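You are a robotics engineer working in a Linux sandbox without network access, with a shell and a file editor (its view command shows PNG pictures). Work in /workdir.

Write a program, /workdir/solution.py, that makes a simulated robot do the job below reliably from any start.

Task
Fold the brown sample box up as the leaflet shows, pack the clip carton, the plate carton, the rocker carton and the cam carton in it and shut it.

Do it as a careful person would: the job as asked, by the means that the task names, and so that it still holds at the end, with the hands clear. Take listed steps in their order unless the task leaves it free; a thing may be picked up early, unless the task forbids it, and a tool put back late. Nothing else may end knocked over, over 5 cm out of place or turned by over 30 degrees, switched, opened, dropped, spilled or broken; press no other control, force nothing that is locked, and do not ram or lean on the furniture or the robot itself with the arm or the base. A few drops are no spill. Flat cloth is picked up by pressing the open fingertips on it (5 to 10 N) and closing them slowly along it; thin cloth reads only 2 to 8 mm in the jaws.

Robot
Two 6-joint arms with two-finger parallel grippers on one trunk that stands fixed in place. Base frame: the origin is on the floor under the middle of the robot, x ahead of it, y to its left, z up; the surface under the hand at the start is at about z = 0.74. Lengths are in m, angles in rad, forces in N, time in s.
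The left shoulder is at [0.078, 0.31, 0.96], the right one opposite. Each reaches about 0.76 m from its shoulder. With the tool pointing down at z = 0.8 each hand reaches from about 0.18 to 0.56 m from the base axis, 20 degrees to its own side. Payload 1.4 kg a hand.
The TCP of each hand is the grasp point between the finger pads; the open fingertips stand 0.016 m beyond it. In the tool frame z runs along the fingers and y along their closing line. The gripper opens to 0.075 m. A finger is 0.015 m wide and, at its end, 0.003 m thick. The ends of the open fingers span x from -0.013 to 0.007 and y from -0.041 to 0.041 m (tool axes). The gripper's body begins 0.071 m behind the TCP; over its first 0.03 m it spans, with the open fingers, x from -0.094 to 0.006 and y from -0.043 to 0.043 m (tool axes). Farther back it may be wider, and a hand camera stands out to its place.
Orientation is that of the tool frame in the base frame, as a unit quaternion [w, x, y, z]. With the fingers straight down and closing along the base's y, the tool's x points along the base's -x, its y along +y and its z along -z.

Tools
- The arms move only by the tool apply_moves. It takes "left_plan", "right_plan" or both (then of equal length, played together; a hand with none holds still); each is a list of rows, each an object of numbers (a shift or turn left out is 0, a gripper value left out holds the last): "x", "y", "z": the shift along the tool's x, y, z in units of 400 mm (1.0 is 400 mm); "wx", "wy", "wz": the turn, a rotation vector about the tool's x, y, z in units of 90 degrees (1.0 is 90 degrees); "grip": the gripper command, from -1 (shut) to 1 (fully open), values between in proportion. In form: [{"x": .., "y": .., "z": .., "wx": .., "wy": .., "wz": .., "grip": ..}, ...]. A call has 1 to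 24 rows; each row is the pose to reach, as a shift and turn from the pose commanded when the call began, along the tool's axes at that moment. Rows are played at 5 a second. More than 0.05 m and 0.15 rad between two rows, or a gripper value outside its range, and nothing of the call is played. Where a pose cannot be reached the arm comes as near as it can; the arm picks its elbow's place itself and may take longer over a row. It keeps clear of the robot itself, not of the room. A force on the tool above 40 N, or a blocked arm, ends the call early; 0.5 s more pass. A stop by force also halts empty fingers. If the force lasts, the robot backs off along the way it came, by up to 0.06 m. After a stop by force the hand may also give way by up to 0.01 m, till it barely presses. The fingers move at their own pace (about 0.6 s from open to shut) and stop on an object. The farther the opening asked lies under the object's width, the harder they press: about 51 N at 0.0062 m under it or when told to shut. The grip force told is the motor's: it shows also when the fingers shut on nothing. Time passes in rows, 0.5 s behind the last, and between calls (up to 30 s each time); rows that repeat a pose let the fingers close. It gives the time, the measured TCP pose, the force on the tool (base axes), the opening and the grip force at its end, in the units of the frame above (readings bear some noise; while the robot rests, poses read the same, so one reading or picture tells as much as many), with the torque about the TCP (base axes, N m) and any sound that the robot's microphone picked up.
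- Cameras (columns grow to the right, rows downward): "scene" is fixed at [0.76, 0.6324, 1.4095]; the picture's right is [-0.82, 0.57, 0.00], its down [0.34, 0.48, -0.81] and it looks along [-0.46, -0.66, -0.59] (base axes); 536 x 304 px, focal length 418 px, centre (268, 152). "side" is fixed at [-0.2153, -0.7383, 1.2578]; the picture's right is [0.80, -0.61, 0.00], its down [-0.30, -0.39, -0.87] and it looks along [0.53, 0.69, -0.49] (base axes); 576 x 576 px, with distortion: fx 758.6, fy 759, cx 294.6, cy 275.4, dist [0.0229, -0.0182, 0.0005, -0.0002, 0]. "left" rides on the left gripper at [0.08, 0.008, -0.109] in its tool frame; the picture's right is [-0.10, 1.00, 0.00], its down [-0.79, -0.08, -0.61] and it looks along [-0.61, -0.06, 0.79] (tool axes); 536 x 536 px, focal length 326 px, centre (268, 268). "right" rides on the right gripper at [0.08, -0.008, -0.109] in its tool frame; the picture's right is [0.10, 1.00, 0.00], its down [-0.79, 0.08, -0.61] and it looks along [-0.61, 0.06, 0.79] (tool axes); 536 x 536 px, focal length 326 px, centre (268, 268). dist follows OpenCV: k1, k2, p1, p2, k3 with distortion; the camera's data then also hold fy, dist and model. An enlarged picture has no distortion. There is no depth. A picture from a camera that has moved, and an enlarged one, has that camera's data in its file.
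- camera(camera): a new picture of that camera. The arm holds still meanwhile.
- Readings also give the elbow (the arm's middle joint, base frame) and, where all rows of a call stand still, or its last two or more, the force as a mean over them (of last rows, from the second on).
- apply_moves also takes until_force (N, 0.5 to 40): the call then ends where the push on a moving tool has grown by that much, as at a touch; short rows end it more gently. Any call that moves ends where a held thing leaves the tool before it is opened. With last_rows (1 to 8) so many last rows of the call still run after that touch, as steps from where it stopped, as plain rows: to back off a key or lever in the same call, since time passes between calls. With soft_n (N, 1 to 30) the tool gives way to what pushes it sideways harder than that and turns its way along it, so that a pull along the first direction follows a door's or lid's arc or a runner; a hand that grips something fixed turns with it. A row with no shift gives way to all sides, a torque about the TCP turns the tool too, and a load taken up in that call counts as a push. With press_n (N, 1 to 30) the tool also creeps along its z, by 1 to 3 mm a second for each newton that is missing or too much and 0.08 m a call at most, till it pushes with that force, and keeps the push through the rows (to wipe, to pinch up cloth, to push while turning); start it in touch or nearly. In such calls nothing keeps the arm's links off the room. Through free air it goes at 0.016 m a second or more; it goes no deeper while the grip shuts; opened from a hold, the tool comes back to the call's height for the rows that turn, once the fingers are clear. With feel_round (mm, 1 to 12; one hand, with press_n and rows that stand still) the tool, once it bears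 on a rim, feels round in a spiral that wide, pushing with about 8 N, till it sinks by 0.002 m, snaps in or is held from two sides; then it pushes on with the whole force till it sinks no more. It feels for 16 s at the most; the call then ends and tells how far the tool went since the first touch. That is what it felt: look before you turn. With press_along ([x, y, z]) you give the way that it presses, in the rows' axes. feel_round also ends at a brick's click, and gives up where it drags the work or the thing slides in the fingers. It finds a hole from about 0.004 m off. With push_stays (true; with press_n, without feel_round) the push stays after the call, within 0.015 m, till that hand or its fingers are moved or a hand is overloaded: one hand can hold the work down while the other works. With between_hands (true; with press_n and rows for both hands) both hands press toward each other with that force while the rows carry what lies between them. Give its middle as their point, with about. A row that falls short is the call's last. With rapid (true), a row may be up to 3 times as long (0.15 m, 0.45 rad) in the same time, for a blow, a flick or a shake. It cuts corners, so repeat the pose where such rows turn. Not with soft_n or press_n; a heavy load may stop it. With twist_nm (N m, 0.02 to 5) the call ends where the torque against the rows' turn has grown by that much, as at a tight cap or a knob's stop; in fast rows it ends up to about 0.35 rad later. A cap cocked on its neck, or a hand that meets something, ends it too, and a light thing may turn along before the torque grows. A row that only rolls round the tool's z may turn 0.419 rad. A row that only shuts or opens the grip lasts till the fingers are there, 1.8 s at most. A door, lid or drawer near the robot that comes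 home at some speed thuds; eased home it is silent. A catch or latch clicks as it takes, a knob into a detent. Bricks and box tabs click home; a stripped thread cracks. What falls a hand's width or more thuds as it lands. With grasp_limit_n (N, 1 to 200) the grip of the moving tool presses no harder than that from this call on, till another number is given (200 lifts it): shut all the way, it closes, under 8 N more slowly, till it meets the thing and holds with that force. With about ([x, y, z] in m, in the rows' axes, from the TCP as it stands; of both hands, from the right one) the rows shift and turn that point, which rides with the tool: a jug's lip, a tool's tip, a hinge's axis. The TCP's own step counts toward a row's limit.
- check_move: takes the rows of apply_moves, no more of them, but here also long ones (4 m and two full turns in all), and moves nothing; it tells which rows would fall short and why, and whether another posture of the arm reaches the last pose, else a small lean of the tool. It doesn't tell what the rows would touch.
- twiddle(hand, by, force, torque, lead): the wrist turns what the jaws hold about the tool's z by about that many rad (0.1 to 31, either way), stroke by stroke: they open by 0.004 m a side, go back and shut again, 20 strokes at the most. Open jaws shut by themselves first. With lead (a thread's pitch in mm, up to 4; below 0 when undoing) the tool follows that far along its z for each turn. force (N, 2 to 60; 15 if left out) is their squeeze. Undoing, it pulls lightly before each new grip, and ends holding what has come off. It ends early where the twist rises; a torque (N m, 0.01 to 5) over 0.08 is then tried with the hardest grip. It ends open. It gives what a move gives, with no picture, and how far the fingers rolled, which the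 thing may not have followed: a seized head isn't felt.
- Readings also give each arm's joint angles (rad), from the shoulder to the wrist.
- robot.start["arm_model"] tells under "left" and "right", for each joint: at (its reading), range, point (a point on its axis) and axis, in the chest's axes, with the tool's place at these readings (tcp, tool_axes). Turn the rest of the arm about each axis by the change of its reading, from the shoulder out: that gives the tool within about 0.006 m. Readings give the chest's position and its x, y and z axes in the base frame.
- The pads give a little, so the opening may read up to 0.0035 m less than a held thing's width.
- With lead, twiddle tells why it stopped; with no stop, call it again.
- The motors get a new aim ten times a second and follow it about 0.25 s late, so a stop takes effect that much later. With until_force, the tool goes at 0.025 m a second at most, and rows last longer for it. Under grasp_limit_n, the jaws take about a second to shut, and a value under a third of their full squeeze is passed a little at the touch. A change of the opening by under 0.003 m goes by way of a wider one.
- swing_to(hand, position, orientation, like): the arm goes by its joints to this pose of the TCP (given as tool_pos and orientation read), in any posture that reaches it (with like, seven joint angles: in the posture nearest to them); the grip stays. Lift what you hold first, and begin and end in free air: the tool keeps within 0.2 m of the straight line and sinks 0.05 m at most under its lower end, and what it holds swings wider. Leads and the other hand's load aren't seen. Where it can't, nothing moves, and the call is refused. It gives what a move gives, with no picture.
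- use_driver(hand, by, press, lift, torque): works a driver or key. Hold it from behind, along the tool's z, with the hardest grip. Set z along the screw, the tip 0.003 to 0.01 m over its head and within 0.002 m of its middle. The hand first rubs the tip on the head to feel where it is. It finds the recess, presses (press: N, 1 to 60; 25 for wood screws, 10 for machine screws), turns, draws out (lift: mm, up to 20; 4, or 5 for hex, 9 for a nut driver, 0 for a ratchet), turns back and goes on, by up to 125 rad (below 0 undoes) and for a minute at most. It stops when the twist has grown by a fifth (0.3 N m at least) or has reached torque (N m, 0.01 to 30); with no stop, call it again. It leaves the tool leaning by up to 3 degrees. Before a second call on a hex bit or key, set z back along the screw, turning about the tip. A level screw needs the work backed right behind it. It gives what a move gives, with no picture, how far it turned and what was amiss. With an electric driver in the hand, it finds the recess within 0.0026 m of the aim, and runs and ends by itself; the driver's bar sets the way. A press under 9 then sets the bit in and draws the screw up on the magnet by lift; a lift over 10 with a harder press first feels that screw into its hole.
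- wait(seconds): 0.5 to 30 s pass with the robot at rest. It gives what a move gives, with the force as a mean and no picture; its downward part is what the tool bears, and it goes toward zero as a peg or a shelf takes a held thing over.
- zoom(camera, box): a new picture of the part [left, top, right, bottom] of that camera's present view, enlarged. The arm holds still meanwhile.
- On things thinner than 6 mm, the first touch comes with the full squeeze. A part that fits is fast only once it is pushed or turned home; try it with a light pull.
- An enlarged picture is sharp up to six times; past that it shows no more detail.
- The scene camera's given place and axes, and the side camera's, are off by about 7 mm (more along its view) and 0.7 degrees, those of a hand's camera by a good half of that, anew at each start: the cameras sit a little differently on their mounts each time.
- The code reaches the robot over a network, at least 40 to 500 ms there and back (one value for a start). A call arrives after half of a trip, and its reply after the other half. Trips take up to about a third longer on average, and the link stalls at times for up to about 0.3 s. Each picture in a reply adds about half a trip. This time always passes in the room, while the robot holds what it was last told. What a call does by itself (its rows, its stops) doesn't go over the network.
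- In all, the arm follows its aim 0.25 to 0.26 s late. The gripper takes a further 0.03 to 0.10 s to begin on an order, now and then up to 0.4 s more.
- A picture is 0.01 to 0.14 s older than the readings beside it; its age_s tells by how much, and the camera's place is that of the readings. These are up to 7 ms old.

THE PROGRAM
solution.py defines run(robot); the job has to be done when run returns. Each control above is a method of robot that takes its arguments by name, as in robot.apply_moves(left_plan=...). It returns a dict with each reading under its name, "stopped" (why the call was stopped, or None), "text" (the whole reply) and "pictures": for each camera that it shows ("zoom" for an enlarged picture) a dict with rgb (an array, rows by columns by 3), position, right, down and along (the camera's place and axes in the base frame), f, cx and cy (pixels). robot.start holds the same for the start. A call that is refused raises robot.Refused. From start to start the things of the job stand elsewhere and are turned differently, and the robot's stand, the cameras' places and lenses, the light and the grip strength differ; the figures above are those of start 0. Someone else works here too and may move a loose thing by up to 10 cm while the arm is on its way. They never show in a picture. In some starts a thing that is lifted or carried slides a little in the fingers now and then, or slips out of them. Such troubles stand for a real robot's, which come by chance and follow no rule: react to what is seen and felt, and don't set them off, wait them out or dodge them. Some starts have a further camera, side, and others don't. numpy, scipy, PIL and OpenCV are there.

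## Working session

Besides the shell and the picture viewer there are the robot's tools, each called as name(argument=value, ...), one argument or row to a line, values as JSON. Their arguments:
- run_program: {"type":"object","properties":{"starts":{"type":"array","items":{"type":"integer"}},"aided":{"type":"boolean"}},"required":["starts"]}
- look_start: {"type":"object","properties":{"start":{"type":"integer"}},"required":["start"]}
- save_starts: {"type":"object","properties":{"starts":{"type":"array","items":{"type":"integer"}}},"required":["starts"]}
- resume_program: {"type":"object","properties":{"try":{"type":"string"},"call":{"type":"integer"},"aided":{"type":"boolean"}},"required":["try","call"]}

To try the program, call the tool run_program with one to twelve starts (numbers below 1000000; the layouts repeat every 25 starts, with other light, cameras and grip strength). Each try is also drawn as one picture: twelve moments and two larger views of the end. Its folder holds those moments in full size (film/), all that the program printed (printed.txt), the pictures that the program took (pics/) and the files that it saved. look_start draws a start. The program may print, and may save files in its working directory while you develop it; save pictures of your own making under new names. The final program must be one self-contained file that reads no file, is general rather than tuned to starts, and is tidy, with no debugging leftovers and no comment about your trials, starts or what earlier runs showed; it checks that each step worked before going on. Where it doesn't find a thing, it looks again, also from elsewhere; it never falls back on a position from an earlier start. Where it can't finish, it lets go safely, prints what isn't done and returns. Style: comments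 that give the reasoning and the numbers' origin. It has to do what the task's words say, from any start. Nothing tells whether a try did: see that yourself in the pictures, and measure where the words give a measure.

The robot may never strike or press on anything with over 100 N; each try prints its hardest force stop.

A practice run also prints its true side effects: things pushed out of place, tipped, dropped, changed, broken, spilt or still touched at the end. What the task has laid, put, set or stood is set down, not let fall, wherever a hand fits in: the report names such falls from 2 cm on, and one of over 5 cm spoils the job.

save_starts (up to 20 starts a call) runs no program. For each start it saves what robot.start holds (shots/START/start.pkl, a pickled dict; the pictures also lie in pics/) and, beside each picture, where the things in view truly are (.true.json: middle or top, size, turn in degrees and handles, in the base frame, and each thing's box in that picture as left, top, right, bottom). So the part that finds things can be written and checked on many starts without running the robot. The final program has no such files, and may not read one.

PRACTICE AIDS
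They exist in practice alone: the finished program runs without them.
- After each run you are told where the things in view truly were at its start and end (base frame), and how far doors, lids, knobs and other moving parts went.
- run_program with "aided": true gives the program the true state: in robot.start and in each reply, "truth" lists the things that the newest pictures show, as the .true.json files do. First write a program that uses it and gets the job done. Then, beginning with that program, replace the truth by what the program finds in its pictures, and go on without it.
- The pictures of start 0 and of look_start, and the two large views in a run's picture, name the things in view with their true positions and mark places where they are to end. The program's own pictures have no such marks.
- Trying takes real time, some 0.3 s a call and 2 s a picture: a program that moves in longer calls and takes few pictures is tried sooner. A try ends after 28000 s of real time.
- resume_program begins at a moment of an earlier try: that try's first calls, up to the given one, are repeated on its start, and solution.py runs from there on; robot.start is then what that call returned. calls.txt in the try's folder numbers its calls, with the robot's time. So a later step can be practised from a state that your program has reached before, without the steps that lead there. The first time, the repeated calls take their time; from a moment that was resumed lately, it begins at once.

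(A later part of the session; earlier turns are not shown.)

```bash
cd /workdir && cat src/50_steps.py
```

```text
# ---------------------------------------------------------------- the folding steps

def stays(bent):
    """Where a crease comes to rest after it was bent so far: it gives back 24 degrees and a good quarter of the rest."""
    return max(0.0, 0.73 * (bent - 24))


def jaw_axes(out, sense, tilt, lean):
    """Tool axes for jaws that close across a crease. out leads from the inner finger to the outer one; tilt
    raises the outer finger; lean turns the hand about the closing line, toward its camera."""
    y, z = sense * (out * cos(tilt) + Z * sin(tilt)), out * sin(tilt) - Z * cos(tilt)
    return np.array([np.cross(y, z), y, z]).T @ rot(-Y * lean * DEG)


class Step:
    """A piece of work on the box: its folds before, those that change, the ways to do it and the help it needs."""

    moves = np.eye(4)[None]  # where the step takes its keys along to, in the box frame
    keeps_off = BEHIND_FINGERS  # the balls that must not meet the box
    final = True  # whether it is to take its panel all the way
    sprung = {}  # where the card springs back to if it doesn't catch

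    def __init__(self, name, folds, result, choice, helps=()):
        self.name, self.folds, self.result, self.choice, self.helps = name, dict(folds), result, choice, helps

    def ways(self, *styles):
        return Choice([self.way(*style)._replace(style=style) for style in itertools.product(*styles)])


class Pinch(Step):
    """Bend a panel at the blank's rim with one hand.

    The inner fingertip pins the blank behind the crease while the outer one presses on the panel's edge.
    Tilting the hand about the inner tip then lifts the edge by friction. From a panel that already stands
    high enough, shutting the jaws goes on to fold it over. A flat panel takes three pinches.
    """

    PRESS = 22  # N; with less the inner tip slides

    def __init__(self, folds, name):
        panel, angle, crease = PANELS[name], max(0, folds[name]), PANELS[name].crease
        if name == "inner wall":
            angle, crease = angle + folds["wall top"], PANELS["wall top"].crease
        self.out, self.length, self.angle = panel.out, panel.edge - crease, angle
        self.middle = panel.out * crease + (-205 * Y if "wing" in name else 0)
        self.rise = self.length * sin(angle)
        self.inset = min(31 if angle < 10 else 52, FULL_GAP - 5 - self.length * cos(angle))
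        self.tilt = 30 if angle > 10 or self.length > 40 else 27
        # From a lower start the edge meets the rubber pad too squarely to slide along it.
        self.folding = angle > 29 and name != "inner wall"
        self.bent = self.tilt + self.span(self.tilt)[0]
        self.final = name == "inner wall" or self.folding and (self.inset >= 42 or "flap" in name)
        if self.folding:
            # A short inset leaves the fingertip no lever. At 135 degrees a side's ears run into the blank.
            # The flap has to stay springy, since only its push on the inner wall keeps the lid shut.
            self.bent = 105 if "flap" in name else 125 if self.inset < 42 else 152 if "side" in name else 178
        ways = self.ways((1, -1), (0, 8, 16))
        result = {name: min(stays(135) if "side" in name else 90, stays(self.bent))}
        super().__init__(name, folds, {"wall top": 16} if name == "inner wall" else result, ways)

    def span(self, tilt):
        """The angle between panel and closing line, and the opening, while the edge sticks to the finger."""
        steep = math.asin(min(0.9, (self.rise + self.inset * sin(tilt)) / self.length)) / DEG
        steep = max(steep, self.angle)
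        return steep, self.length * cos(steep) + self.inset * cos(tilt)

    def way(self, sense, lean):
        def at(tilt, gap, press=0, grip=None, pull=0, share=0, height=CARD):
            tip = np.array([7 if lean else 0, -sense * gap / 2, TIP])
            return key(jaw_axes(self.out, sense, tilt, lean), tip, self.middle - self.inset * self.out + height * Z,
                       gap, grip, -press * Z - pull * self.out, tip + share * sense * gap * Y)

        # At a flat panel the outer tip goes down onto the table, a card's thickness lower, and bears some of the press.
        low, share = (-2.3, 0.12) if self.angle < 10 else (0, 0)
        first, last = self.span(0)[1], self.span(self.tilt)[1]
        phases = {
            "above": [at(low, FULL_GAP, height=70)],
            "near": [at(low, FULL_GAP, height=max(15, self.rise + 10))],
            "press": [at(low, FULL_GAP), at(low, FULL_GAP, 6, share=share), at(low, FULL_GAP, self.PRESS, share=share)],
            "grip": [at(low, gap, self.PRESS, share=share) for gap in np.arange(70, first, -5)]
            + [at(low, first, self.PRESS, first - 10, 3, share)] * 3,
            "lift": [at(tilt, self.span(tilt)[1], self.PRESS, self.span(tilt)[1] - 20, 5 - 5 * tilt / self.tilt)
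                     for tilt in np.linspace(low + 5, self.tilt, 6)],
        }
        if self.folding:
            # Once the panel lies flat on the outer finger, that finger's tip goes round the crease with it.
            def beyond(angle, pull):
                radius = self.inset * sin(self.tilt)
                ahead, up = self.inset + radius * cos(angle), radius * sin(angle)
                gap = math.hypot(ahead, up)
                return at(math.atan2(up, ahead) / DEG, gap, self.PRESS, gap - 2, pull, -0.3 * cos(angle))

            shutting = np.linspace(last - 15, self.inset * cos(self.tilt), 4)
            fold = [at(self.tilt, gap, self.PRESS, gap - 3, 5) for gap in shutting]
            fold += [beyond(angle, 6 * sin(angle)) for angle in np.linspace(90 + self.tilt, self.bent, 5)]
            phases["fold"] = fold + fold[-1:] * 7 + [at(self.tilt, gap, self.PRESS) for gap in (last - 10, last, last + 5)]
        phases["open"] = [at(self.tilt, FULL_GAP, self.PRESS / 2)]
        phases["leave"] = [at(self.tilt, FULL_GAP, height=15), at(10, FULL_GAP, height=75)]
        return Way(phases, lean * 4e-4)

    def run(self, hands):
        hands.go("near")
        hands.go("press", 5)
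        # A flat edge needs a hard squeeze to stick to the finger; later on that would only shift the blank.
        hands.go("grip", 40, grasp_limit_n=18 if self.angle < 10 else 9)
        hands.go("lift", 40)
        if self.folding:
            hands.go("fold", 40, grasp_limit_n=20)
        hands.go("open", 6)
        hands.go("leave")


@functools.lru_cache
def holds(ear):
    """Ways to grip an ear's side at its other end and to press it on the table."""
    away, across, ways = -PANELS[ear].out, PANELS[PANELS[ear].parent].out, []
    for sense, lean in itertools.product((1, -1), (-15, 0, 15, 28, 40)):
        R = rot(np.cross(Z, across) * Ear.SIDE_LEAN * DEG) @ facing(bearing(sense * away), lean, bearing(away))
        fingers = (finger_points(R, 3, 22) - (0, 0, TIP)) @ R.T
        place = (64 - (fingers @ away).max()) * away + (HALF_BASE + 2.5) * across + 25 * Z
        wide, shut = (key(R, (0, 0, TIP), place, *jaws) for jaws in ((40,), (3, 0, -8 * Z)))
        ways.append(Way({"above": [raised(wide, 60)], "down": [shut]}, abs(lean) * 1e-4))
    return Choice(ways)


class Ear(Step):
    """Sweep an ear round with the shut fingers. The other hand holds the side, which is limp and would only tip."""

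    SIDE_LEAN = 6  # degrees outward, which keeps the ear's lower edge off the blank
    HEIGHT = 18  # of the fingertips

    def __init__(self, folds, name):
        panel = PANELS[name]
        self.along, self.across = panel.out, PANELS[panel.parent].out
        self.corner = (HALF_BASE + 3) * self.across + panel.crease * self.along
        self.radius, self.first = panel.edge - panel.crease - 18, min(folds[name], 80) - 22
        # A back ear has to rest quite square, or the back wall jams under it; for that it is laid flat on its side.
        # A front ear that rests beyond square would be in the inner wall's way.
        self.last = 172 if "back" in name else 150
        ways = self.ways(range(0, 360, 45), [(0, 0), *itertools.product((20, 35), range(0, 360, 45))])
        result = {name: 92 if "back" in name else 85, panel.parent: folds[panel.parent]}
        super().__init__(name, folds, result, ways, [Help(holds(name), None, folds, BEHIND_FINGERS)])

    def ray(self, angle):
        return self.along * cos(angle) - self.across * sin(angle)

    def way(self, camera_side, leaning):
        R = facing(camera_side, *leaning)
        tip, points = lowest_corner(R, 4), finger_points(R, 4, WALL + 3 - self.HEIGHT)

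        def at(angle, push=0):
            ahead = self.ray(angle + 90)
            touch = foremost(points, ahead @ R)
            place = self.corner + self.radius * self.ray(angle) - CARD / 2 * ahead + (self.HEIGHT + (touch - tip) @ R[2]) * Z
            return key(R, touch, place, 4, force=push * ahead)

        sweep = [at(angle, 1.5) for angle in np.linspace(self.first + 22, self.last, 11)]
        # Fingers that pass close to the ear's crease catch on the side's end.
        clear = min(np.hypot(*(apply(k.T, points * MM) / MM - self.corner).T[:2]).min() for k in sweep[2:8])
        return Way({
            "above": [raised(at(self.first), 60)],
            "down": [at(self.first)],
            "sweep": sweep + [at(self.last, 2.5)] * 4,
            "leave": [at(140), at(115), raised(at(100), 60)],
        }, leaning[0] * 2e-4 + abs(heading(camera_side) @ self.across) * 0.003 + max(0, 22 - clear) * 1e-3)

    def run(self, hands):
        hands.go("down", 15)
        hands.go("sweep", 6)
        hands.go("leave", 15)


class Roll(Step):
    """Raise the front wall, roll the inner wall over the ears and press it home, while the other hand pins the base.

    The shut fingers get under the inner wall's lifted edge and take it up. Then the jaws open, the
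    inner tip pushing the inner wall down while the outer one backs the front wall, and shut on both.
    """

    REACH = 36  # mm from the inner wall's crease to the fingertip; with less, the wall top would bend instead
    sprung = {"front wall": 50, "wall top": 38, "inner wall": 68}

    def __init__(self, folds):
        self.wall, self.bent = folds["front wall"], folds["wall top"] + folds["inner wall"]
        ways = self.ways((1, -1), (5, 15, 28), (-35, -25), (48, 20, -35))
        result = {name: 90 for name in PANELS if "front" in name or "side" in name or name in self.sprung}
        # The fingertips' long side lies across the wall's top, so that they can't miss it.
        styles = itertools.product((-130, -110, -90, -70, -50, 50, 70, 90, 110, 130), range(-45, 46, 15), (-62, 62))
        seats = [pressing(facing(camera_side, lean, 0), (0, 0, TIP), (x, HALF_BASE - 2, WALL + 4), 30, abs(lean) * 2e-4)
                 for camera_side, lean, x in styles]
        helps = [Help(pins(((0, -30, CARD), (0, -15, CARD))), None, folds), Help(Choice(seats), ["held"], FLAT)]
        super().__init__("front wall", folds, result, ways, helps)

    def way(self, sense, lean, under, aside):
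        def at(ahead, height, tilt, gap=3, force=(0, 0), grip=None):
            return key(jaw_axes(Y, sense, tilt, lean), (7, -sense * gap / 2, TIP), (-sense * aside, HALF_BASE + ahead, height),
                       gap, grip, (0, *force))

        def beneath(wall, bent, reach):
            """Where the fingertip is when its back bears the inner wall; wall and wall top measure 52 mm."""
            ahead, height, _ = 52 * heading(wall) + reach * heading(wall + bent) + 3 * heading(wall + bent - 90)
            return ahead, max(height + CARD / 2, 4)

        def rising(wall, bent, reach, gap, push=2.5):
            """The inner wall gives by 18 degrees under the push; the fingertip trails, so it aims well inside the edge."""
            ahead, height = beneath(wall, max(bent, self.bent + min(18, wall - self.wall)), reach)
            return at(ahead, height, under, gap, push * unit((-height, ahead)))

        def rolled(angle, press, short=0):
            """The inner tip on the inner wall, which points so far below the level; the outer tip stays put."""
            ahead, height = -4 - self.REACH * cos(angle) - 4 * sin(angle), 54 - (self.REACH + 4) * sin(angle)
            gap = math.hypot(2 - ahead, height - 20)
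            return at(ahead, height, math.atan2(20 - height, max(2 - ahead, 25)) / DEG, gap, (1.5 * cos(angle), -press), gap - short)

        if self.wall < 30:
            start = beneath(self.wall - 12, self.bent, 32)
            down = at(max(beneath(self.wall, self.bent, WALL)[0] + 14, start[0]), start[1], under)
            # The jaws open wide early, so that the outer tip comes at the front wall from outside and not from above.
            raising = [at(*start, under)] + [rising(wall, 0, np.interp(wall, (30, 82), (24, 28)), np.interp(wall, (25, 65), (3, FULL_GAP)))
                                             for wall in np.linspace(self.wall, 82, 10)]
            over = [rising(87, 58, 30, FULL_GAP, 3), rising(87, 76, 33, 62, 3)]
        else:
            # After a roll that did not lock, the inner wall is too limp to lift by; the outer tip stands the wall up.
            down, raising = at(-20, 64, -35, FULL_GAP), [at(-45, 70, -35, FULL_GAP, (-2.5, 0)), at(-59, 77, -35, FULL_GAP, (-5, 0))]
            over = [at(-42, 70, -40, 57, (-5, 0))]
        return Way({
            "above": [raised(down, 65)],
            "down": [down],
            "raise": raising,
            "over": over + [at(-34, 58, under, 50, (0, -4))],
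            # A front wall that is pushed past square turns the ears under the inner wall, so the push leans outward.
            "tuck": [at(-38, 42, -30, 50, (1.2, -5))] * 2,
            "close": [rolled(30, 6), rolled(40, 7)],
            "push": [rolled(50, 8, 3), rolled(60, 8, 4), rolled(60, 8, 4)],
            "shut": [rolled(75, 8, 6), rolled(90, 8, 10), rolled(90, 8, 12), rolled(90, 8, 12)],
            "held": [at(-8.5, 22, 3, 10, (0, -4), 0)] * 2,
            "eased": [at(-13.5, 22, 3, 15)] * 2,
            "open": [at(-40, 22, 0, FULL_GAP)],
            "leave": [at(-40, 50, 0, FULL_GAP), at(-20, 100, 0, FULL_GAP)],
        }, abs(lean - 15) * 2e-4 + (under + 35) * 3e-4)

    def run(self, hands):
        hands.go("down")
        hands.go("raise", 10)
        hands.go("over", 8)
        hands.expect_at("over", 16)
        hands.go("tuck", 5)
        hands.go("close", 4, grasp_limit_n=10)
        for _ in range(3):
            hands.go("push", 4, grasp_limit_n=25)
            hands.go("shut", 4, grasp_limit_n=200)
            if hands.miss("shut")[2] < 12:
                break
        hands.expect_gap(6)
        hands.go("held", 4, grasp_limit_n=25)
        # The tabs only click into their slots under a hard push from above, and while the jaws squeeze lightly.
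        for phase, squeeze in (("held", 9), ("held", 5), ("held", 16), ("eased", 9), ("held", 7), ("eased", 9)):
            if not hands.clicked:
                hands.let_up()
                hands.go(phase, 4, grasp_limit_n=squeeze)
< truncated lines 261-273 >
class LiftLid(Step):
    """Lift the lid by a wing, held so lightly that it swivels between the pads, so that it stays off the table."""

    UP = 68

    def __init__(self, folds):
        self.back = folds["back wall"]
        ways = self.ways((1, -1), (90, -90), (18, 30))
        helps = [Help(pins(((-30, 15, CARD), (30, 15, CARD))), None, {**folds, "back wall": self.UP + 5})]
        super().__init__("back wall", folds, {"back wall": 20}, ways, helps)

    def way(self, wing, camera_side, lean):
        def at(angle, gap, pull=0):
            R = facing(camera_side, lean * angle / self.UP, 90)
            return key(R, (0, 0, 8), (wing * 72.3, *lid_point(angle, 0, 95, 22)), gap, gap if gap > 3 else 0,
                       pull * (Z * cos(angle) + Y * sin(angle)))

        return Way({
            "above": [raised(at(self.back, 45), 60)],
            "down": [at(self.back, 45)],
            "grip": [at(self.back, 3)] * 3,
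            "lift": [at(angle, 3, 2) for angle in np.linspace(self.back + 5, self.UP, 9)] + [at(self.UP, 3, 2)] * 10,
            "lower": [at(angle, 3) for angle in np.linspace(self.UP - 8, 25, 4)],
            "open": [at(25, 45)],
            "leave": [raised(at(25, 45), 55)],
        }, lean * 2e-4)

    def run(self, hands):
        hands.go("down")
        hands.go("grip", 6, grasp_limit_n=10)
        hands.go("lift")
        hands.go("lower")
        hands.go("open", 10)
        hands.go("leave")


class Shut(Step):
    """Stand the back wall up and lay the lid over, its wings inside the sides and its flap inside the inner wall.

    The flap stands out too far to go in by itself. So while the rear fingertip takes the lid down, the front one
    pushes the flap back, and no farther than need be: only its spring against the inner wall keeps the lid shut.
    """

    sprung = {"back wall": 52, "lid": 54, "lid flap": 45}
    HALF_SHUT = {"back wall": 90, "lid": 54}

    def __init__(self, folds):
        self.back, self.lid, self.flap = folds["back wall"], folds["lid"], folds["lid flap"]
        self.along, self.push = 109, 3.0  # mm from the lid's crease to the rear fingertip, and N on the flap
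        # From the flap's crease to the front fingertip, which slides up a flat flap; the rest goes in ahead of it.
        self.reach = 22 + 0.6 * np.clip(56 - self.flap, 0, 15)
        # The light box would slide and tip, so the other hand holds it down: first by a side's top edge, with
        # the fingertips' long side across it so that they can't miss it, and then by an end of the front wall.
        styles = itertools.product((-25, 0, 25), (0, 180), (25, 35, 45, 55), (-HALF_BASE, HALF_BASE), (35, 50))
        rim = [pressing(facing(turn + flip, lean, turn + 90), lowest_corner(facing(flip, lean, 90), 4), (x, y, WALL + 1.5), 13, y * 1e-4)
               for turn, flip, lean, x, y in styles]
        ends = []
        for x, camera_side, lean, aside in itertools.product((-68, -60, 60, 68), range(0, 360, 20), (20, 35, 50), (0, 30, 60, 90)):
            R = facing(camera_side, lean, 90 - math.copysign(aside, x))
            ends.append(pressing(R, lowest_corner(R, 4), (x, HALF_BASE - 3.5, WALL + 3), 20, (1 - abs(R[1, 0])) * 0.01 + abs(x) * 5e-4))
        helps = [Help(Choice(rim), ("above", "down", "raise", "wings"), {**folds, **self.HALF_SHUT}, BEHIND_FINGERS),
                 Help(Choice(ends), ("lower", "catch", "curl", "tuck", "enter"), {**folds, **self.HALF_SHUT}, BEHIND_FINGERS)]
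        result = {"lid": 90, "back wall": 90, "lid flap": 85}
        super().__init__("lid", {**folds, **result}, result, self.ways((1, -1), (5, 20, 30), (-40, -20)), helps)

    def way(self, sense, lean, under):
        def cage(back, lid, push, depth=25, off=2, gap=60):
            """The lid's end with its flap loosely between the jaws, its edge on the rear finger's pad."""
            total = back + lid
            R = jaw_axes(-Y, sense, np.clip(total - 105, under, 0), lean)
            return key(R, (0, sense * (gap / 2 - off), TIP - depth), (0, *lid_point(back, lid, LID)), gap,
                       force=push * (Y * sin(total) + Z * cos(total)))

        def on_top(lid, press, pull=0, tilt=0, gap=FULL_GAP, along=self.along):
            """The rear fingertip on the lid. Under a pull the back wall leans until the wings meet the ears."""
            leaning = 6 * (pull > 0)
            return key(jaw_axes(-Y, sense, tilt, lean), (7, sense * gap / 2, TIP), (0, *lid_point(90 - leaning, lid + leaning, along, -2)),
                       gap, force=-press * Z - pull * Y)

        def roof(lid, flap, press=1.8, pull=0, along=self.along):
            """The front fingertip on the flap, too."""
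            ahead = LID - along + self.reach * cos(flap) + 2 * sin(flap)
            inward = 2 + self.reach * sin(flap) - 2 * cos(flap)
            return on_top(lid, press, pull, math.atan2(inward, ahead) / DEG + lid - 90, math.hypot(ahead, inward), along)

        def behind(back, push, off=0):
            """The shut fingers on the lid, close to its crease."""
            return key(jaw_axes(-Y, sense, -45, lean), (7, 0, TIP), (0, *lid_point(back, self.lid, 12, -4 - off)), 4,
                       force=push * (Y * sin(back + 25) + Z * cos(back + 25)))

        # The wings only get past the back ears while the back wall is pushed quite upright.
        if self.lid < 25:
            above = raised(cage(self.back, self.lid, 0, -45, 15, FULL_GAP), 25)
            down = [cage(self.back, self.lid, 0, depth, 15, FULL_GAP) for depth in (-25, 25)]
            raising = [cage(angle, self.lid, 1.3) for angle in np.linspace(self.back, 90, 9)]
            raising += [cage(90, 10, 1.8), cage(90, 18, 1.8, gap=66), on_top(24, 1, -1.8, along=114)]
            wings = [on_top(lid, 2.4 * sin(lid), -0.8 - 1.4 * cos(lid)) for lid in (30, 38, 46, 54, 60)]
        else:
            # A lid that has sprung open again is bent already. Pushed at its end, it would come down too early.
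            above, down = raised(behind(self.back, 0, 35), 45), [behind(self.back, 0, 12)]
            raising = [behind(angle, push) for angle, push in np.linspace((self.back, 1), (90, 3.5), 6)]
            wings = [on_top(60, press, -0.9 * press, -40, gap, along) for press, gap, along in np.linspace((3.5, 4, 25), (2, FULL_GAP, 109), 6)]
        slid = self.along - 8  # the rear tip slides back as the flap gives
        return Way({
            "above": [above],
            "down": down,
            "raise": raising,
            "wings": wings,
            "lower": [on_top(66, 2, -0.5, -15)],
            "catch": [roof(66, flap) for flap in np.linspace(self.flap - 15, 72, 4)],
            "curl": [roof(66, 94, 2.5, self.push, slid)] * 3,
            "tuck": [roof(lid, 94, 3.3, self.push, slid) for lid in (70, 75, 80, 80, 80)],
            "enter": [roof(81, 86, 3.5, 0.5, slid), on_top(83, 3.5, 0.1, 5, 56, slid), on_top(84, 3.5, 0.1, -8, 56, slid)],
            # The front tip lands on the wall's top, which keeps the lid from being pushed in too deep.
            "home": [on_top(90, 5, 0, -2, 56, slid)] * 5,
            "leave": [on_top(90, 0, 0, -2, 56, slid), raised(on_top(90, 0, along=70), 90), raised(on_top(90, 0, along=30), 160)],
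        }, lean * 2e-4 + (under + 40) * 3e-4)

    def run(self, hands):
        hands.expect_at("down", 22, helping=True)
        hands.go("down", 15)
        hands.go("raise", 15)
        hands.go("wings", 6, grasp_limit_n=15)
        hands.expect_at("wings", 14)
        self.along += hands.miss("wings") @ (0, sin(60), cos(60))
        hands.revise()
        hands.go("lower", 6)
        hands.mover.scene.folds.update(self.HALF_SHUT)
        hands.press(1)
        hands.expect_at("down", 28, helping=True)
        hands.go("catch", 6)
        self.insist(hands, "curl", lambda ahead, high: ahead > 3)
        self.insist(hands, "tuck", lambda ahead, high: ahead > -4 and high > 5)
        hands.go("enter", 6)
        hands.dismiss("home", "leave")
        hands.go("home", 6)
        hands.go("leave")

    def insist(self, hands, phase, is_short):
        """Push ever harder on the flap for as long as the hand stops short."""
        for _ in range(5):
            hands.go(phase, 6)
            if not is_short(*hands.miss(phase)[1:]):
                break
            self.push += 1
            hands.revise()


# ---------------------------------------------------------------- moving things

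class Carry(Step):
    """Take a carton from one pose to another, both in the box frame."""

    def __init__(self, folds, name, source, target):
        self.source, self.target = source, target
        super().__init__(name, folds, {}, self.ways((0, 90, 180, 270), (0, 180), (-15, 0, 15, 30, 45)))

    def way(self, turn, flip, lean):
        width = CARTON[0 if turn % 180 else 1]

        def at(carton, yaw, gap, grip=None, press=0):
            return key(carton[:3, :3] @ facing(yaw, lean), (0, 0, TIP - 6), carton[:3, 3] / MM + 11 * Z, gap, grip, -press * Z)

        take, put = at(self.source, turn, width, 0), at(self.target, turn + flip, width, 0)
        wide, loose = at(self.source, turn, width + 20), at(self.target, turn + flip, width + 7)
        return Way({
            "above": [raised(wide, 70)],
            "down": [wide],
            "grip": [take] * 3,
            "lift": [raised(take, 75)],
            "over": [raised(put, 75)],
            "near": [raised(put, 30)],
            "lower": [raised(put, 8), at(self.target, turn + flip, width, 0, 2)],
            "open": [loose],
            "leave": [raised(loose, 70)],
        }, abs(lean) * 2e-4 + (0.015 if turn % 180 else 0))

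    def run(self, hands):
        hands.go("down", 15)
        hands.expect_at("down", 11)
        hands.go("grip", 6, grasp_limit_n=25)
        hands.go("lift", 15)
        hands.expect_gap(CARTON[1] - 5)
        try:
            hands.swing("over")
            hands.expect_gap(CARTON[1] - 5)
            if self.target[2, 3] > CARD / 2 * MM:
                hands.eyes.confirm(hands.side, "box")
            hands.go("near", 12)
            hands.make_up_for("near")
            hands.go("lower", 8)
            hands.expect_at("lower", 12)
        except Setback:
            if hands.rig.arms[hands.side].gap > 15:
                hands.go("over", 15)
                hands.swing("lift")
                hands.go("grip", 8)
            raise
        hands.go("open")
        hands.go("leave", 15)


class Drag(Step):
    """Draw a carton along under a fingertip: inside the box, or with the hand stretched out if it is too far off to be gripped."""

    keeps_off = ALL_BALLS

    def __init__(self, folds, name, source, spot, box):
        self.source, self.target, self.box = source, pose(source[:3, :3], (*spot[:2], source[2, 3])), box
        self.moves, self.top = np.array([np.eye(4), self.target @ inv(source)]), source[:3, 3] / MM + CARTON[2] * Z
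        far = self.ways(SIDES, (-12, 0, 12), (-105, -85, -65, 65, 85, 105), (35, 48, 55, 60, 64))
        super().__init__(name, folds, {}, pins((tuple(self.top),), 4, (18,)) if abs(self.top).max() < HALF_BASE else far)

    def way(self, side, aside, camera_side, lean):
        home = bearing(apply(inv(self.box), ARM_BASE[side]) - self.source[:3, 3])
        R = facing(home + aside + camera_side, lean, home + aside)
        # Pressed much farther ahead of its middle, the carton would tip up.
        return pressing(R, lowest_corner(R, 4), self.top + 5 * heading(home), 4, lean * 1e-4, Z)

    def run(self, hands):
        hands.drag()


class Slide(Step):
    """Slide the blank over the table under a fingertip of each hand: the pads grip card twice as well as the table does."""

    keeps_off = ALL_BALLS

    def __init__(self, folds, move):
        self.moves = np.array([np.eye(4), move])
        # The arms trail by some millimetres, so only fingertips that are far apart can turn the blank.
        front, rear = ((145, 100), (-150, -95, -215, -40)) if folds["front wall"] + folds["wall top"] < 8 else ((20, -25), (-150, -215))
        front, rear = (pins(tuple((0, y, CARD) for y in ys), 9) for ys in (front, rear))
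        super().__init__("box", folds, {}, front, [Help(rear, None, folds)])

    def run(self, hands):
        hands.drag()


class Shift(Step):
    """Slide the box over the table, held by a side that stands. A squeeze on the front wall would lift its tabs out."""

    STANDING = 58

    def __init__(self, folds, move):
        self.moves, self.folds = np.array([np.eye(4), move]), folds
        sides = [name for name in ("left side", "right side") if folds[name] > self.STANDING]
        super().__init__("box", folds, {}, self.ways(sides, (-25, 0, 25), (1, -1), (0, 15, 30)))

    def way(self, side, along, sense, lean):
        out, angle = PANELS[side].out, self.folds[side]
        up, opening = (31, 24) if is_locked(self.folds) else (25, 32)  # the inner finger has to miss any cartons
        place = (HALF_BASE + up * cos(angle)) * out + along * Y + (CARD / 2 + up * sin(angle)) * Z
        wide, shut = (key(jaw_axes(out, sense, angle - 90, lean), (0, 0, TIP), place, *gap) for gap in ((opening,), (3, 0)))
        return Way({"above": [raised(wide, 60)], "down": [wide], "grip": [shut] * 3, "leave": [wide] * 3 + [raised(wide, 60)]},
                   lean * 2e-4)

    def run(self, hands):
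        hands.go("down", 15)
        hands.go("grip", 6, grasp_limit_n=25)
        hands.take_along({hands.side: hands.plan.way.phases["grip"][0]})
        hands.go("leave", 10)


def next_fold(folds, slack):
    """The leaflet's next step for a box that is folded so far; None once it is shut.

    slack tells for each panel how many degrees it may stay short, since it has not got further in earlier tries.
    """
    def short(wanted):
        return next((name for name, angle in wanted.items() if folds[name] < angle - slack[name]), None)

    if folds["back wall"] < 12:
        if max(folds[name] for name in PANELS if "ear" in name) < 25 and (name := short({"right side": 77, "left side": 77})):
            return Pinch(folds, name)
        if name := short({"left back ear": 85, "right back ear": 85}):
            return Ear(folds, name)
    if folds["front wall"] < 15:
        if name := short({"left front ear": 74, "right front ear": 74}):
            return Ear(folds, name)
        if folds["front wall"] + folds["wall top"] + folds["inner wall"] < 15 - slack["inner wall"] / 1.5:
            return Pinch(folds, "inner wall")
    if not is_locked(folds):
        return Roll(folds)
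    if folds["back wall"] < 12:
        name = short({"right lid wing": 83, "left lid wing": 83, "lid flap": 48})
        return Pinch(folds, name) if name else LiftLid(folds)
    return None if is_shut(folds) else Shut(folds)


def agenda(folds, slack):
    """All the steps that are left, if each goes as planned."""
    step = next_fold(folds, slack)
    return [step] + agenda({**folds, **step.result}, slack) if step else []
```

```bash
cd /workdir && cat src/30_rig.py src/65_scene.py; sed -n 255,275p src/50_steps.py
```

```text
# ---------------------------------------------------------------- driving the arms

# One pose of a motion: the tool's pose, the opening expected and the one asked for (mm), and the force
# that the hand is to push with (N) at a point of the tool.
Key = namedtuple("Key", "T gap grip force at")


def key(R, point, place, gap, grip=None, force=(0, 0, 0), at=None):
    """The tool turned by R, with its point (mm, tool frame) at a place (mm)."""
    T = pose(R, (np.asarray(place, float) - R @ point) * MM)
    return Key(T, gap, gap if grip is None else grip, np.asarray(force, float),
               np.asarray(point if at is None else at, float) * MM)


def stacked(keys):
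    """Many keys as one whose fields are arrays."""
    return Key(*map(np.array, zip(*keys)))


def raised(k, height):
    """A key lifted by so many mm, with no force."""
    return k._replace(T=pose(p=Z * height * MM) @ k.T, force=np.zeros(3))


def facing(camera_side, lean=0.0, toward=None):
    """Tool axes with the fingers down and the camera toward a bearing, the hand leaning toward another."""
    x = heading(camera_side)
    tipped = rot(np.cross(Z, heading(camera_side if toward is None else toward)) * lean * DEG)
    return tipped @ np.array([x, np.cross(-Z, x), -Z]).T


def foremost(points, direction):
    """The point that lies farthest in a direction, or the mean of those within a millimetre or so of it."""
    weights = np.exp(points @ direction - (points @ direction).max())
    return weights @ points / weights.sum()


def lowest_corner(R, gap):
    return foremost(np.array([(x, s * (gap / 2 + 1.5), TIP) for x in (-7, 7) for s in (-1, 1)]), -R[2])


def finger_points(R, gap, height):
    """Points along the fingers' outer edges (mm, tool frame), up to so far above their lowest one."""
    back = np.arange(0, 60, 2)
    points = np.vstack([np.c_[x, s * (gap / 2 + 2 + 0.2 * back), TIP - back] for x in (7 + 0 * back, -8 - 0.78 * back) for s in (-1, 1)])
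    return points[points @ R[2] < (points @ R[2]).min() + height]


# An arm's errors, in rad and m. Rows: the joints' offsets, their sag per N m of load, the pose of the arm's stand,
# and that of the camera's mount. This type of arm leans back by a degree, and its wrist's joints are the soft ones.
USUAL_ERRORS = np.array([[0] * 6, [0, 0.6, 0.4, 8, 15, 15], [0, -18, 0, 0, 0, -1], [0] * 6]) / 1000
ERROR_SPREAD = np.array([[6, 16, 16, 36, 30, 40], [1, 1, 2, 5, 15, 70], [8, 6, 4, 2, 2, 2.5], [7, 6, 6, 3, 3, 6]]) / 1000


class Arm:
    """What is known of one arm: its last command, and how its true pose differs from the one it reads."""

    def __init__(self, side, start):
        self.side = side
        # The readings count some of the left arm's joints the other way, and have a dummy in third place.
        self.signs = np.array((-1, 1, 1, 1, -1, -1) if side == "left" else (1,) * 6)
        self.zeros = np.array((0, 0, 0, 0, math.pi / 2, 0))
        self.home = joints_for(side, pose(facing(180), ARM_BASE[side] + (0.3, 0, -0.11)))
        self.set_errors(USUAL_ERRORS)
        self.read(start)
        self.command, self.grip = self.reading, self.gap
        picture = start["pictures"][side]
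        axes = rot(rotvec(np.array([picture["right"], picture["down"], picture["along"]]).T))
        self.mount = inv(self.reading) @ pose(axes, picture["position"])
        self.focal, self.centre = picture["f"], np.array([picture["cx"], picture["cy"]]) - 0.5

    def read(self, reply):
        if self.side + "_joint angles" in reply:
            self.q = (np.delete(reply[self.side + "_joint angles"], 2) - self.zeros) * self.signs
            self.reading = chain(self.side, self.q)[2]
            self.gap = reply[self.side + "_opening"] / MM
            self.squeeze = reply[self.side + "_gripper_force"]
            self.force = np.array(reply[self.side + "_contact_force"])

    def set_errors(self, errors):
        """The stand's error counts from the home posture, where the robot's own readings are nearly right."""
        self.errors, self.stand = errors, np.eye(4)
        read, bent = chain(self.side, self.home)[2], self.true_pose(self.home)
        self.stand = pose(p=read[:3, 3]) @ nudge(errors[2]) @ pose(p=-bent[:3, 3])

    def true_pose(self, q):
        offset, sag = self.errors[:2]
        return self.stand @ chain(self.side, q + offset + sag * weight_torques(self.side, q))[2]

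    def camera_pose(self, q):
        return self.true_pose(q) @ self.mount @ nudge(self.errors[3])

    def project(self, camera, points):
        """Pixels and depths of points, seen from one pose of the hand's camera or from each of many."""
        local = (points - camera[..., None, :3, 3]) @ camera[..., :3, :3]
        return self.centre + self.focal * local[..., :2] / np.maximum(local[..., 2:], 0.01), local[..., 2]

    @property
    def pose(self):
        return self.true_pose(self.q)

    @property
    def balls(self):
        return balls(self.side, joints_for(self.side, self.pose), self.gap)

    def aim(self, frame, k):
        """The joint angles to command so that the tool truly takes a key and pushes as it says."""
        offset, sag = self.errors[:2]
        T = inv(self.stand) @ frame @ k.T
        q = joints_for(self.side, T)
        push = wind_up(self.side, q, k.force @ frame[:3, :3].T, dot(T[..., :3, :3], k.at[..., None, :]) + T[..., :3, 3])
        return q - offset - sag * weight_torques(self.side, q) + push


class Rig:
    """The robot's calls. Rows count from the commanded pose, so that pose is kept track of here."""

    def __init__(self, robot):
        self.robot = robot
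        self.arms = {side: Arm(side, robot.start) for side in SIDES}
        self.clicks = 0

    def call(self, name, **arguments):
        try:
            reply = getattr(self.robot, name)(**arguments)
        except self.robot.Refused as refusal:
            raise Setback(f"{name} was refused: {refusal}") from None
        for arm in self.arms.values():
            arm.read(reply)
        self.clicks += sum(line.count("click") for line in reply["text"].splitlines() if line.startswith("heard"))
        return reply

    def check(self, sides, reply, patient=False):
        """Give up after a stop, unless card has only slid between the jaws."""
        if reply["stopped"]:
            for arm in map(self.arms.get, sides):
                arm.command, arm.grip = arm.reading, min(arm.grip, arm.gap)
            if not (patient and "left the tool" in reply["text"]):
                raise Setback(reply["stopped"])

    def swing(self, side, q):
        """Go through free air by the joints. The pose is absolute, which also rights the tracked command."""
        arm, T = self.arms[side], chain(side, q)[2]
        x, y, z, w = Rotation.from_matrix(T[:3, :3]).as_quat().tolist()
        try:
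            reply = self.call("swing_to", hand=side, position=T[:3, 3].tolist(), orientation=[w, x, y, z],
                              like=np.insert(q * arm.signs + arm.zeros, 2, 0).tolist())
        except Setback:
            self.play({side: [(T, arm.grip) for T in chain(side, np.linspace(arm.q, q, 12)[1:])[2]]}, 30)
        else:
            arm.command = T
            self.check([side], reply)

    def play(self, targets, pace, **options):
        """Take one hand or both through commanded poses with their openings, at most pace mm a row."""
        def rows_needed(A, a, B, b):
            distance, angle = apart(A, B)
            return math.ceil(max(distance / MM / pace, angle / 0.12, abs(b - a) / pace / 2, 1) - 0.001)

        def row(arm, T, grip):
            D = inv(arm.command) @ T
            numbers = np.r_[D[:3, 3] / 0.4, rotvec(D[:3, :3]) / (90 * DEG), np.clip(2 * grip / FULL_GAP - 1, -1, 1)]
            return dict(zip(("x", "y", "z", "wx", "wy", "wz", "grip"), numbers.tolist()))

        def paced(moments):
            for before, after in zip(moments, moments[1:]):
                legs = [(*a, *b) for a, b in zip(before, after)]
                n = max(rows_needed(*leg) for leg in legs)
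                yield from ([(blend(A, B, i / n), a + (b - a) * i / n) for A, a, B, b in legs] for i in range(1, n + 1))

        arms, ahead, stops = [self.arms[side] for side in targets], list(zip(*targets.values())), 0
        while ahead:
            now = [(arm.command, arm.grip) for arm in arms]
            ahead = list(paced([now, *ahead]))
            plans = {arm.side + "_plan": [row(arm, *aim) for aim in track] for arm, track in zip(arms, zip(*ahead[:24]))}
            reply = self.call("apply_moves", **plans, **options)
            # A call whose reply names a row has ended before that row.
            played = min(map(int, re.findall(r"\brow (\d+)", reply["text"])), default=25) - 1
            for arm, aim in zip(arms, [now, *ahead[:played]][-1]):
                arm.command, arm.grip = aim
            stops += bool(reply["stopped"])
            self.check(targets, reply, stops < 4)
            if "short by" in reply["text"]:
                # A command that is cut short by a little only takes a little off the push.
                if max(apart(arm.command, T)[0] for arm, (T, _) in zip(arms, ahead[-1])) < 0.02:
                    return
                raise Setback("a hand fell short")
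            del ahead[:played]

    def go(self, frame, keys, pace=25, **options):
        """Take each hand that is named through its keys."""
        targets = {side: [(chain(side, self.arms[side].aim(frame, k))[2], k.grip) for k in own] for side, own in keys.items()}
        self.play(targets, pace, **options)

    def set_grip(self, side, grip):
        arm = self.arms[side]
        if abs(arm.grip - grip) > 3:
            self.play({side: [(arm.command, grip)]}, 40)


# ---------------------------------------------------------------- looking

def lookouts(arm):
    """Some thousand postures from which a hand's camera looks down at the table."""
    low, high = (-1.3, -0.6, 0.6, math.pi - 1.1, -0.8, -1.9), (1.3, 1.3, 2.7, math.pi + 0.5, 0.8, 1.9)
    q = np.random.default_rng(0).uniform(low, high, (30000, 6))
    q[:, 3] -= q[:, 1] + q[:, 2]  # what was drawn is the hand's whole pitch
    x, _, z = chain(arm.side, q)[2][:, :3, 3].T
    return q[(joint_room(q) > 0.1) & (x > 0.2) & (z > TABLE + 0.1) & (z < TABLE + 0.42)]


class Scene:
    """What is known of the things on the table."""

    def __init__(self):
        self.ground, self.box, self.folds, self.cartons = Unknown, on_table(0.4, 0, 0), dict(FLAT), {}

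    @property
    def packed(self):
        """The cartons that lie in the box, with their poses in its frame."""
        local = {name: inv(self.box) @ carton for name, carton in self.cartons.items()}
        return {name: T for name, T in local.items() if is_locked(self.folds) and abs(T[:2, 3]).max() < HALF_BASE * MM}

    @property
    def slots(self):
        """A place in the box for each carton, so that those which are packed lie nearest to theirs."""
        packed, slots = self.packed, [pose(p=np.array((*slot, CARD)) * MM) for slot in SLOTS]
        return min((dict(zip(CARTON_COLOURS, order)) for order in itertools.permutations(slots)),
                   key=lambda places: sum(apart(places[name], carton)[0] for name, carton in packed.items()))

    @property
    def missing(self):
        return [name for name in CARTON_COLOURS if name not in self.cartons]

    @property
    def panels(self):
        return folded(self.box, self.folds)

    @property
    def shape(self):
        return Shape(numbers_of(self.box, self.folds))

    def move_box(self, box):
        self.cartons.update({name: box @ T for name, T in self.packed.items()})
        self.box = box


class Eyes:
    """Takes the hands' cameras to where they see best, and keeps the scene up to date."""

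    def __init__(self, mover):
        self.mover, self.arms, self.scene = mover, mover.arms, mover.scene
        self.lookouts = {side: lookouts(arm) for side, arm in self.arms.items()}
        self.alarmed = False

    def picture(self, side):
        picture = self.mover.rig.call("camera", camera=side)["pictures"][side]
        return View(self.arms[side], self.arms[OTHER[side]], picture)

    def in_sight(self, side, points):
        """For each lookout: which points it has in the clear part of its picture, and where its camera is."""
        arm = self.arms[side]
        cameras = arm.camera_pose(self.lookouts[side])
        pixels, depths = arm.project(cameras, points)
        aside, row = abs(pixels[..., 0] - arm.centre[0]), pixels[..., 1]
        steep = unit(cameras[:, None, :3, 3] - points)[..., 2] > 0.5
        return (depths > 0.1) & (aside < 255) & (row > 12) & (row < FINGERTIP_ROW + aside / 4) & steep, cameras[:, :3, 3]

    def look_from(self, side, merits, target=None):
        """A view from the best lookout that the arm can get to."""
        postures = self.lookouts[side][np.argsort(-merits)[:1500]]
        postures = postures[self.mover.planner.free_room(side, postures, FULL_GAP, alone=True) > 0.025]
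        for q in postures[:20]:
            try:
                needed = balls(side, np.linspace(self.arms[side].q, q, 5)[1:], FULL_GAP)
                if target is not None:
                    needed = np.vstack([needed, needed[-1:] + 0.7 * (target - needed[-1, 0])])
                self.mover.make_room(OTHER[side], needed)
                self.mover.swing(side, q)
                return self.picture(side)
            except Setback:
                self.mover.let_go()
        raise Setback(f"the {side} camera can't get a view")

    def survey(self):
        """Views that together cover all within reach."""
        spots = np.array([(x, y, TABLE) for x in np.arange(0.2, 0.9, 0.05) for y in np.arange(-0.7, 0.75, 0.05)])
        spots = spots[np.hypot(spots[:, 0], np.maximum(abs(spots[:, 1]) - 0.25, 0)) < 0.87]
        views, wanted = [], np.ones(len(spots))
        for side in SIDES * 3:
            self.mover.rig.set_grip(side, 4)
            sight = self.in_sight(side, spots)[0]
            views.append(self.look_from(side, sight @ wanted))
            wanted *= 1 - 0.8 * sample(views[-1].free, views[-1].pixels(spots))
        return views

    def align(self, views, matches):
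        """Take the newest views into the calibration, first roughly and then ever more finely."""
        scene, new = self.scene, views[len(matches):]
        for reach in (24, 12, 5, 3):
            shifts = [view.offset(scene.panels, 80) if reach == 24 else 0 for view in new]
            found = [view.match(scene.box, FLAT, reach, shift) for view, shift in zip(new, shifts)]
            scene.box = calibrate(self.arms, views, matches + found, scene.box, reach / 6)
        matches += found

    def calibrating_views(self):
        """Find the blank, and learn the arms' errors from many views of it."""
        scene, views, matches = self.scene, self.survey(), []
        scene.box, share = find_box(views, FLAT, range(-180, 180, 6))
        if share < 0.3:
            raise Setback("the blank is not in sight")
        self.align(views, matches)
        scene.ground = Ground(views, scene.box, scene.panels)
        rim = np.vstack(scene.panels)[::3]
        for side in SIDES:
            sight, places = self.in_sight(side, rim[rim[:, 0] > 0.17])
            good = np.minimum(sight.mean(1), 0.6) * 20 - 10 * np.maximum(places[:, 2] - TABLE - 0.3, 0)
            for _ in range(10):
                # The less a posture is like the earlier ones, the more it tells.
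                novelty = cdist(self.lookouts[side], [view.q for view in views if view.arm.side == side], "seuclidean",
                                V=self.lookouts[side].var(0)).min(1)
                views.append(self.look_from(side, good + novelty))
                self.align(views, matches)
        scene.box = calibrate(self.arms, views, [view.match(scene.box, FLAT, 3) for view in views], scene.box, 0.5)
        if sum(scene.shape.doubt(view) > 0.2 for view in views) > 1:
            raise Setback("the views of the blank disagree; it may have been moved")
        return views

    def get_bearings(self):
        scene = self.scene
        for arm in self.arms.values():
            arm.set_errors(USUAL_ERRORS)
        views = self.calibrating_views()
        scene.cartons = {name: carton for name in CARTON_COLOURS if (carton := find_carton(views, name, scene.panels)) is not None}
        for name in scene.missing:
            self.search_for(name)
        own_things = scene.panels + [apply(carton, 1.4 * CARTON_CORNERS) for carton in scene.cartons.values()]
        scene.ground = Ground(views, scene.box, own_things)

    def views_of(self, points, most, steepness=2):
        """Ever more views of some points, each from another direction; steepness is the worth of one from straight above."""
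        middle, views = points.mean(0), []
        sights = {side: self.in_sight(side, points) for side in SIDES}
        while len(views) < most:
            merits = {}
            for side, (sight, places) in sights.items():
                directions, earlier = unit(places - middle), [-Z] + [unit(view.camera[:3, 3] - middle) for view in views]
                novelty = np.minimum(cdist(directions, earlier).min(1), 0.7)
                effort = 8 * np.linalg.norm(places - middle, axis=1) + 0.2 * abs(self.lookouts[side] - self.arms[side].q).max(1)
                merits[side] = 10 * sight.mean(1) + 4 * novelty + steepness * directions[:, 2] - effort
            side = max(SIDES, key=lambda side: merits[side].max())
            views.append(self.look_from(side, merits[side], middle))
            yield views

    def look_at_box(self, guesses, unsure):
        """Look from ever more sides until the box's place and the angles of the unsure panels are known."""
        scene = self.scene
        corners = dict(zip(PANELS, scene.shape.placed(SLABS)))
        points = np.vstack([own[::4] for own in corners.values()] + [corners[name] for name in unsure[:1] * 4])
        guesses = [numbers_of(scene.box, scene.folds), *guesses]
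        enough = np.r_[0.0012, 0.0012, 0.5, [2.5 if name in unsure[:1] else np.inf for name in PANELS]]
        for views in itertools.islice(self.views_of(points[points[:, 0] > BEAM[1, 0]], 5), 1, None):
            numbers, spread = fit_shape(views, guesses, unsure)
            shape = Shape(numbers)
            doubt = np.mean([shape.doubt(view) for view in views])
            if doubt < 0.08 and (spread < enough).all():
                break
            if doubt > 0.08:
                guesses += [numbers, numbers_of(find_box(views, shape.folds, numbers[2] + np.arange(-60, 61, 6))[0], shape.folds)]
                unsure = list(dict.fromkeys(unsure + loose(shape.folds)))
        if doubt > 0.25:
            scene.move_box(find_box(self.survey(), scene.folds, range(-180, 180, 6))[0])
            raise Setback("the box doesn't look as it should")
        scene.move_box(shape.box)
        scene.folds = shape.folds
        self.note_cartons(views)

    def note_cartons(self, views):
        """Bring up to date the loose cartons that these views show, and forget those whose places are bare."""
        cartons = self.scene.cartons
        for name in cartons.keys() - self.scene.packed.keys():
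            found, spot = find_carton(views, name, self.scene.panels, cartons[name]), apply(cartons[name], CARTON_CORNERS * (0.6, 0.6, 1))
            if found is not None:
                cartons[name] = found
            elif any(view.sees(spot).all() and sample(np.float32(view.table), view.pixels(spot)).mean() > 0.6 for view in views):
                self.look_at_carton(name)

    def look_at_carton(self, name, *other_places):
        """Look for a carton where it should be, then at the other places, then everywhere."""
        scene = self.scene
        for near in (scene.cartons[name], *other_places):
            for views in self.views_of(apply(near, CARTON_CORNERS * (3, 4, 1)), 3, 20 if name in scene.packed else 2):
                if (found := find_carton(views[-1:], name, scene.panels, near)) is not None:
                    scene.cartons[name] = found
                    if name in scene.packed:
                        # Measured from the box in the same view, its place is free of the arm's error.
                        scene.cartons[name] = scene.box @ inv(self.shape_in(views[-1]).box) @ found
                    return
        del scene.cartons[name]
        self.search_for(name)

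    def search_for(self, name):
        """Look over the whole table, and closer at whatever has a carton's colour."""
        for spot in spots_of(self.survey(), name)[:4]:
            near = on_table(*spot, 0)
            for views in self.views_of(apply(near, CARTON_CORNERS * (3, 4, 1)), 2):
                if (found := find_carton(views, name, self.scene.panels, near)) is not None:
                    self.scene.cartons[name] = found
                    return

    def shape_in(self, view):
        """The box, folded as is known, at the place where one view shows it."""
        known = numbers_of(self.scene.box, self.scene.folds)
        return Shape(refine([view], known, np.r_[0.008, 0.008, 2, [0.01] * len(PANELS)], (14, 6, 3))[0])

    def confirm(self, side, name):
        """With a hand just above its work: whether the box and the carton that is named still lie as was seen."""
        scene, view = self.scene, self.picture(side)
        if name in scene.cartons:
            carton, found = scene.cartons[name], find_carton([view], name, scene.panels, scene.cartons[name])
            if found is None:
                raise Setback(f"the {name} is gone")
            scene.cartons[name] = found
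            return apart(carton, found)[0] < 0.004 and abs(wrap(place_of(found)[2] - place_of(carton)[2], 180)) < 8
        shape = self.shape_in(view)
        alarmed = apart(shape.box, scene.box)[0] > 0.011 or shape.doubt(view) > 0.15
        # A second alarm right after the box was looked at again is this one view's fault.
        self.alarmed = alarmed and not self.alarmed
        if self.alarmed:
            raise Setback("the box has been moved")
        return True

        hands.go("held", 4, grasp_limit_n=25)
        # The tabs only click into their slots under a hard push from above, and while the jaws squeeze lightly.
        for phase, squeeze in (("held", 9), ("held", 5), ("held", 16), ("eased", 9), ("held", 7), ("eased", 9)):
            if not hands.clicked:
                hands.let_up()
                hands.go(phase, 4, grasp_limit_n=squeeze)
                hands.press(1)
        hands.dismiss("open", "leave")
        hands.go("open", 6)
        hands.go("leave")


def lid_point(back, lid, along, inward=0.0):
    """Where a point lies (y, z in mm) that is so far along the lid from its crease and so far off its inner face."""
    total = back + lid
    return np.array([-HALF_BASE - WALL * cos(back) - along * cos(total) + inward * sin(total),
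                     CARD / 2 + WALL * sin(back) + along * sin(total) + inward * cos(total)])


class LiftLid(Step):
    """Lift the lid by a wing, held so lightly that it swivels between the pads, so that it stays off the table."""
```

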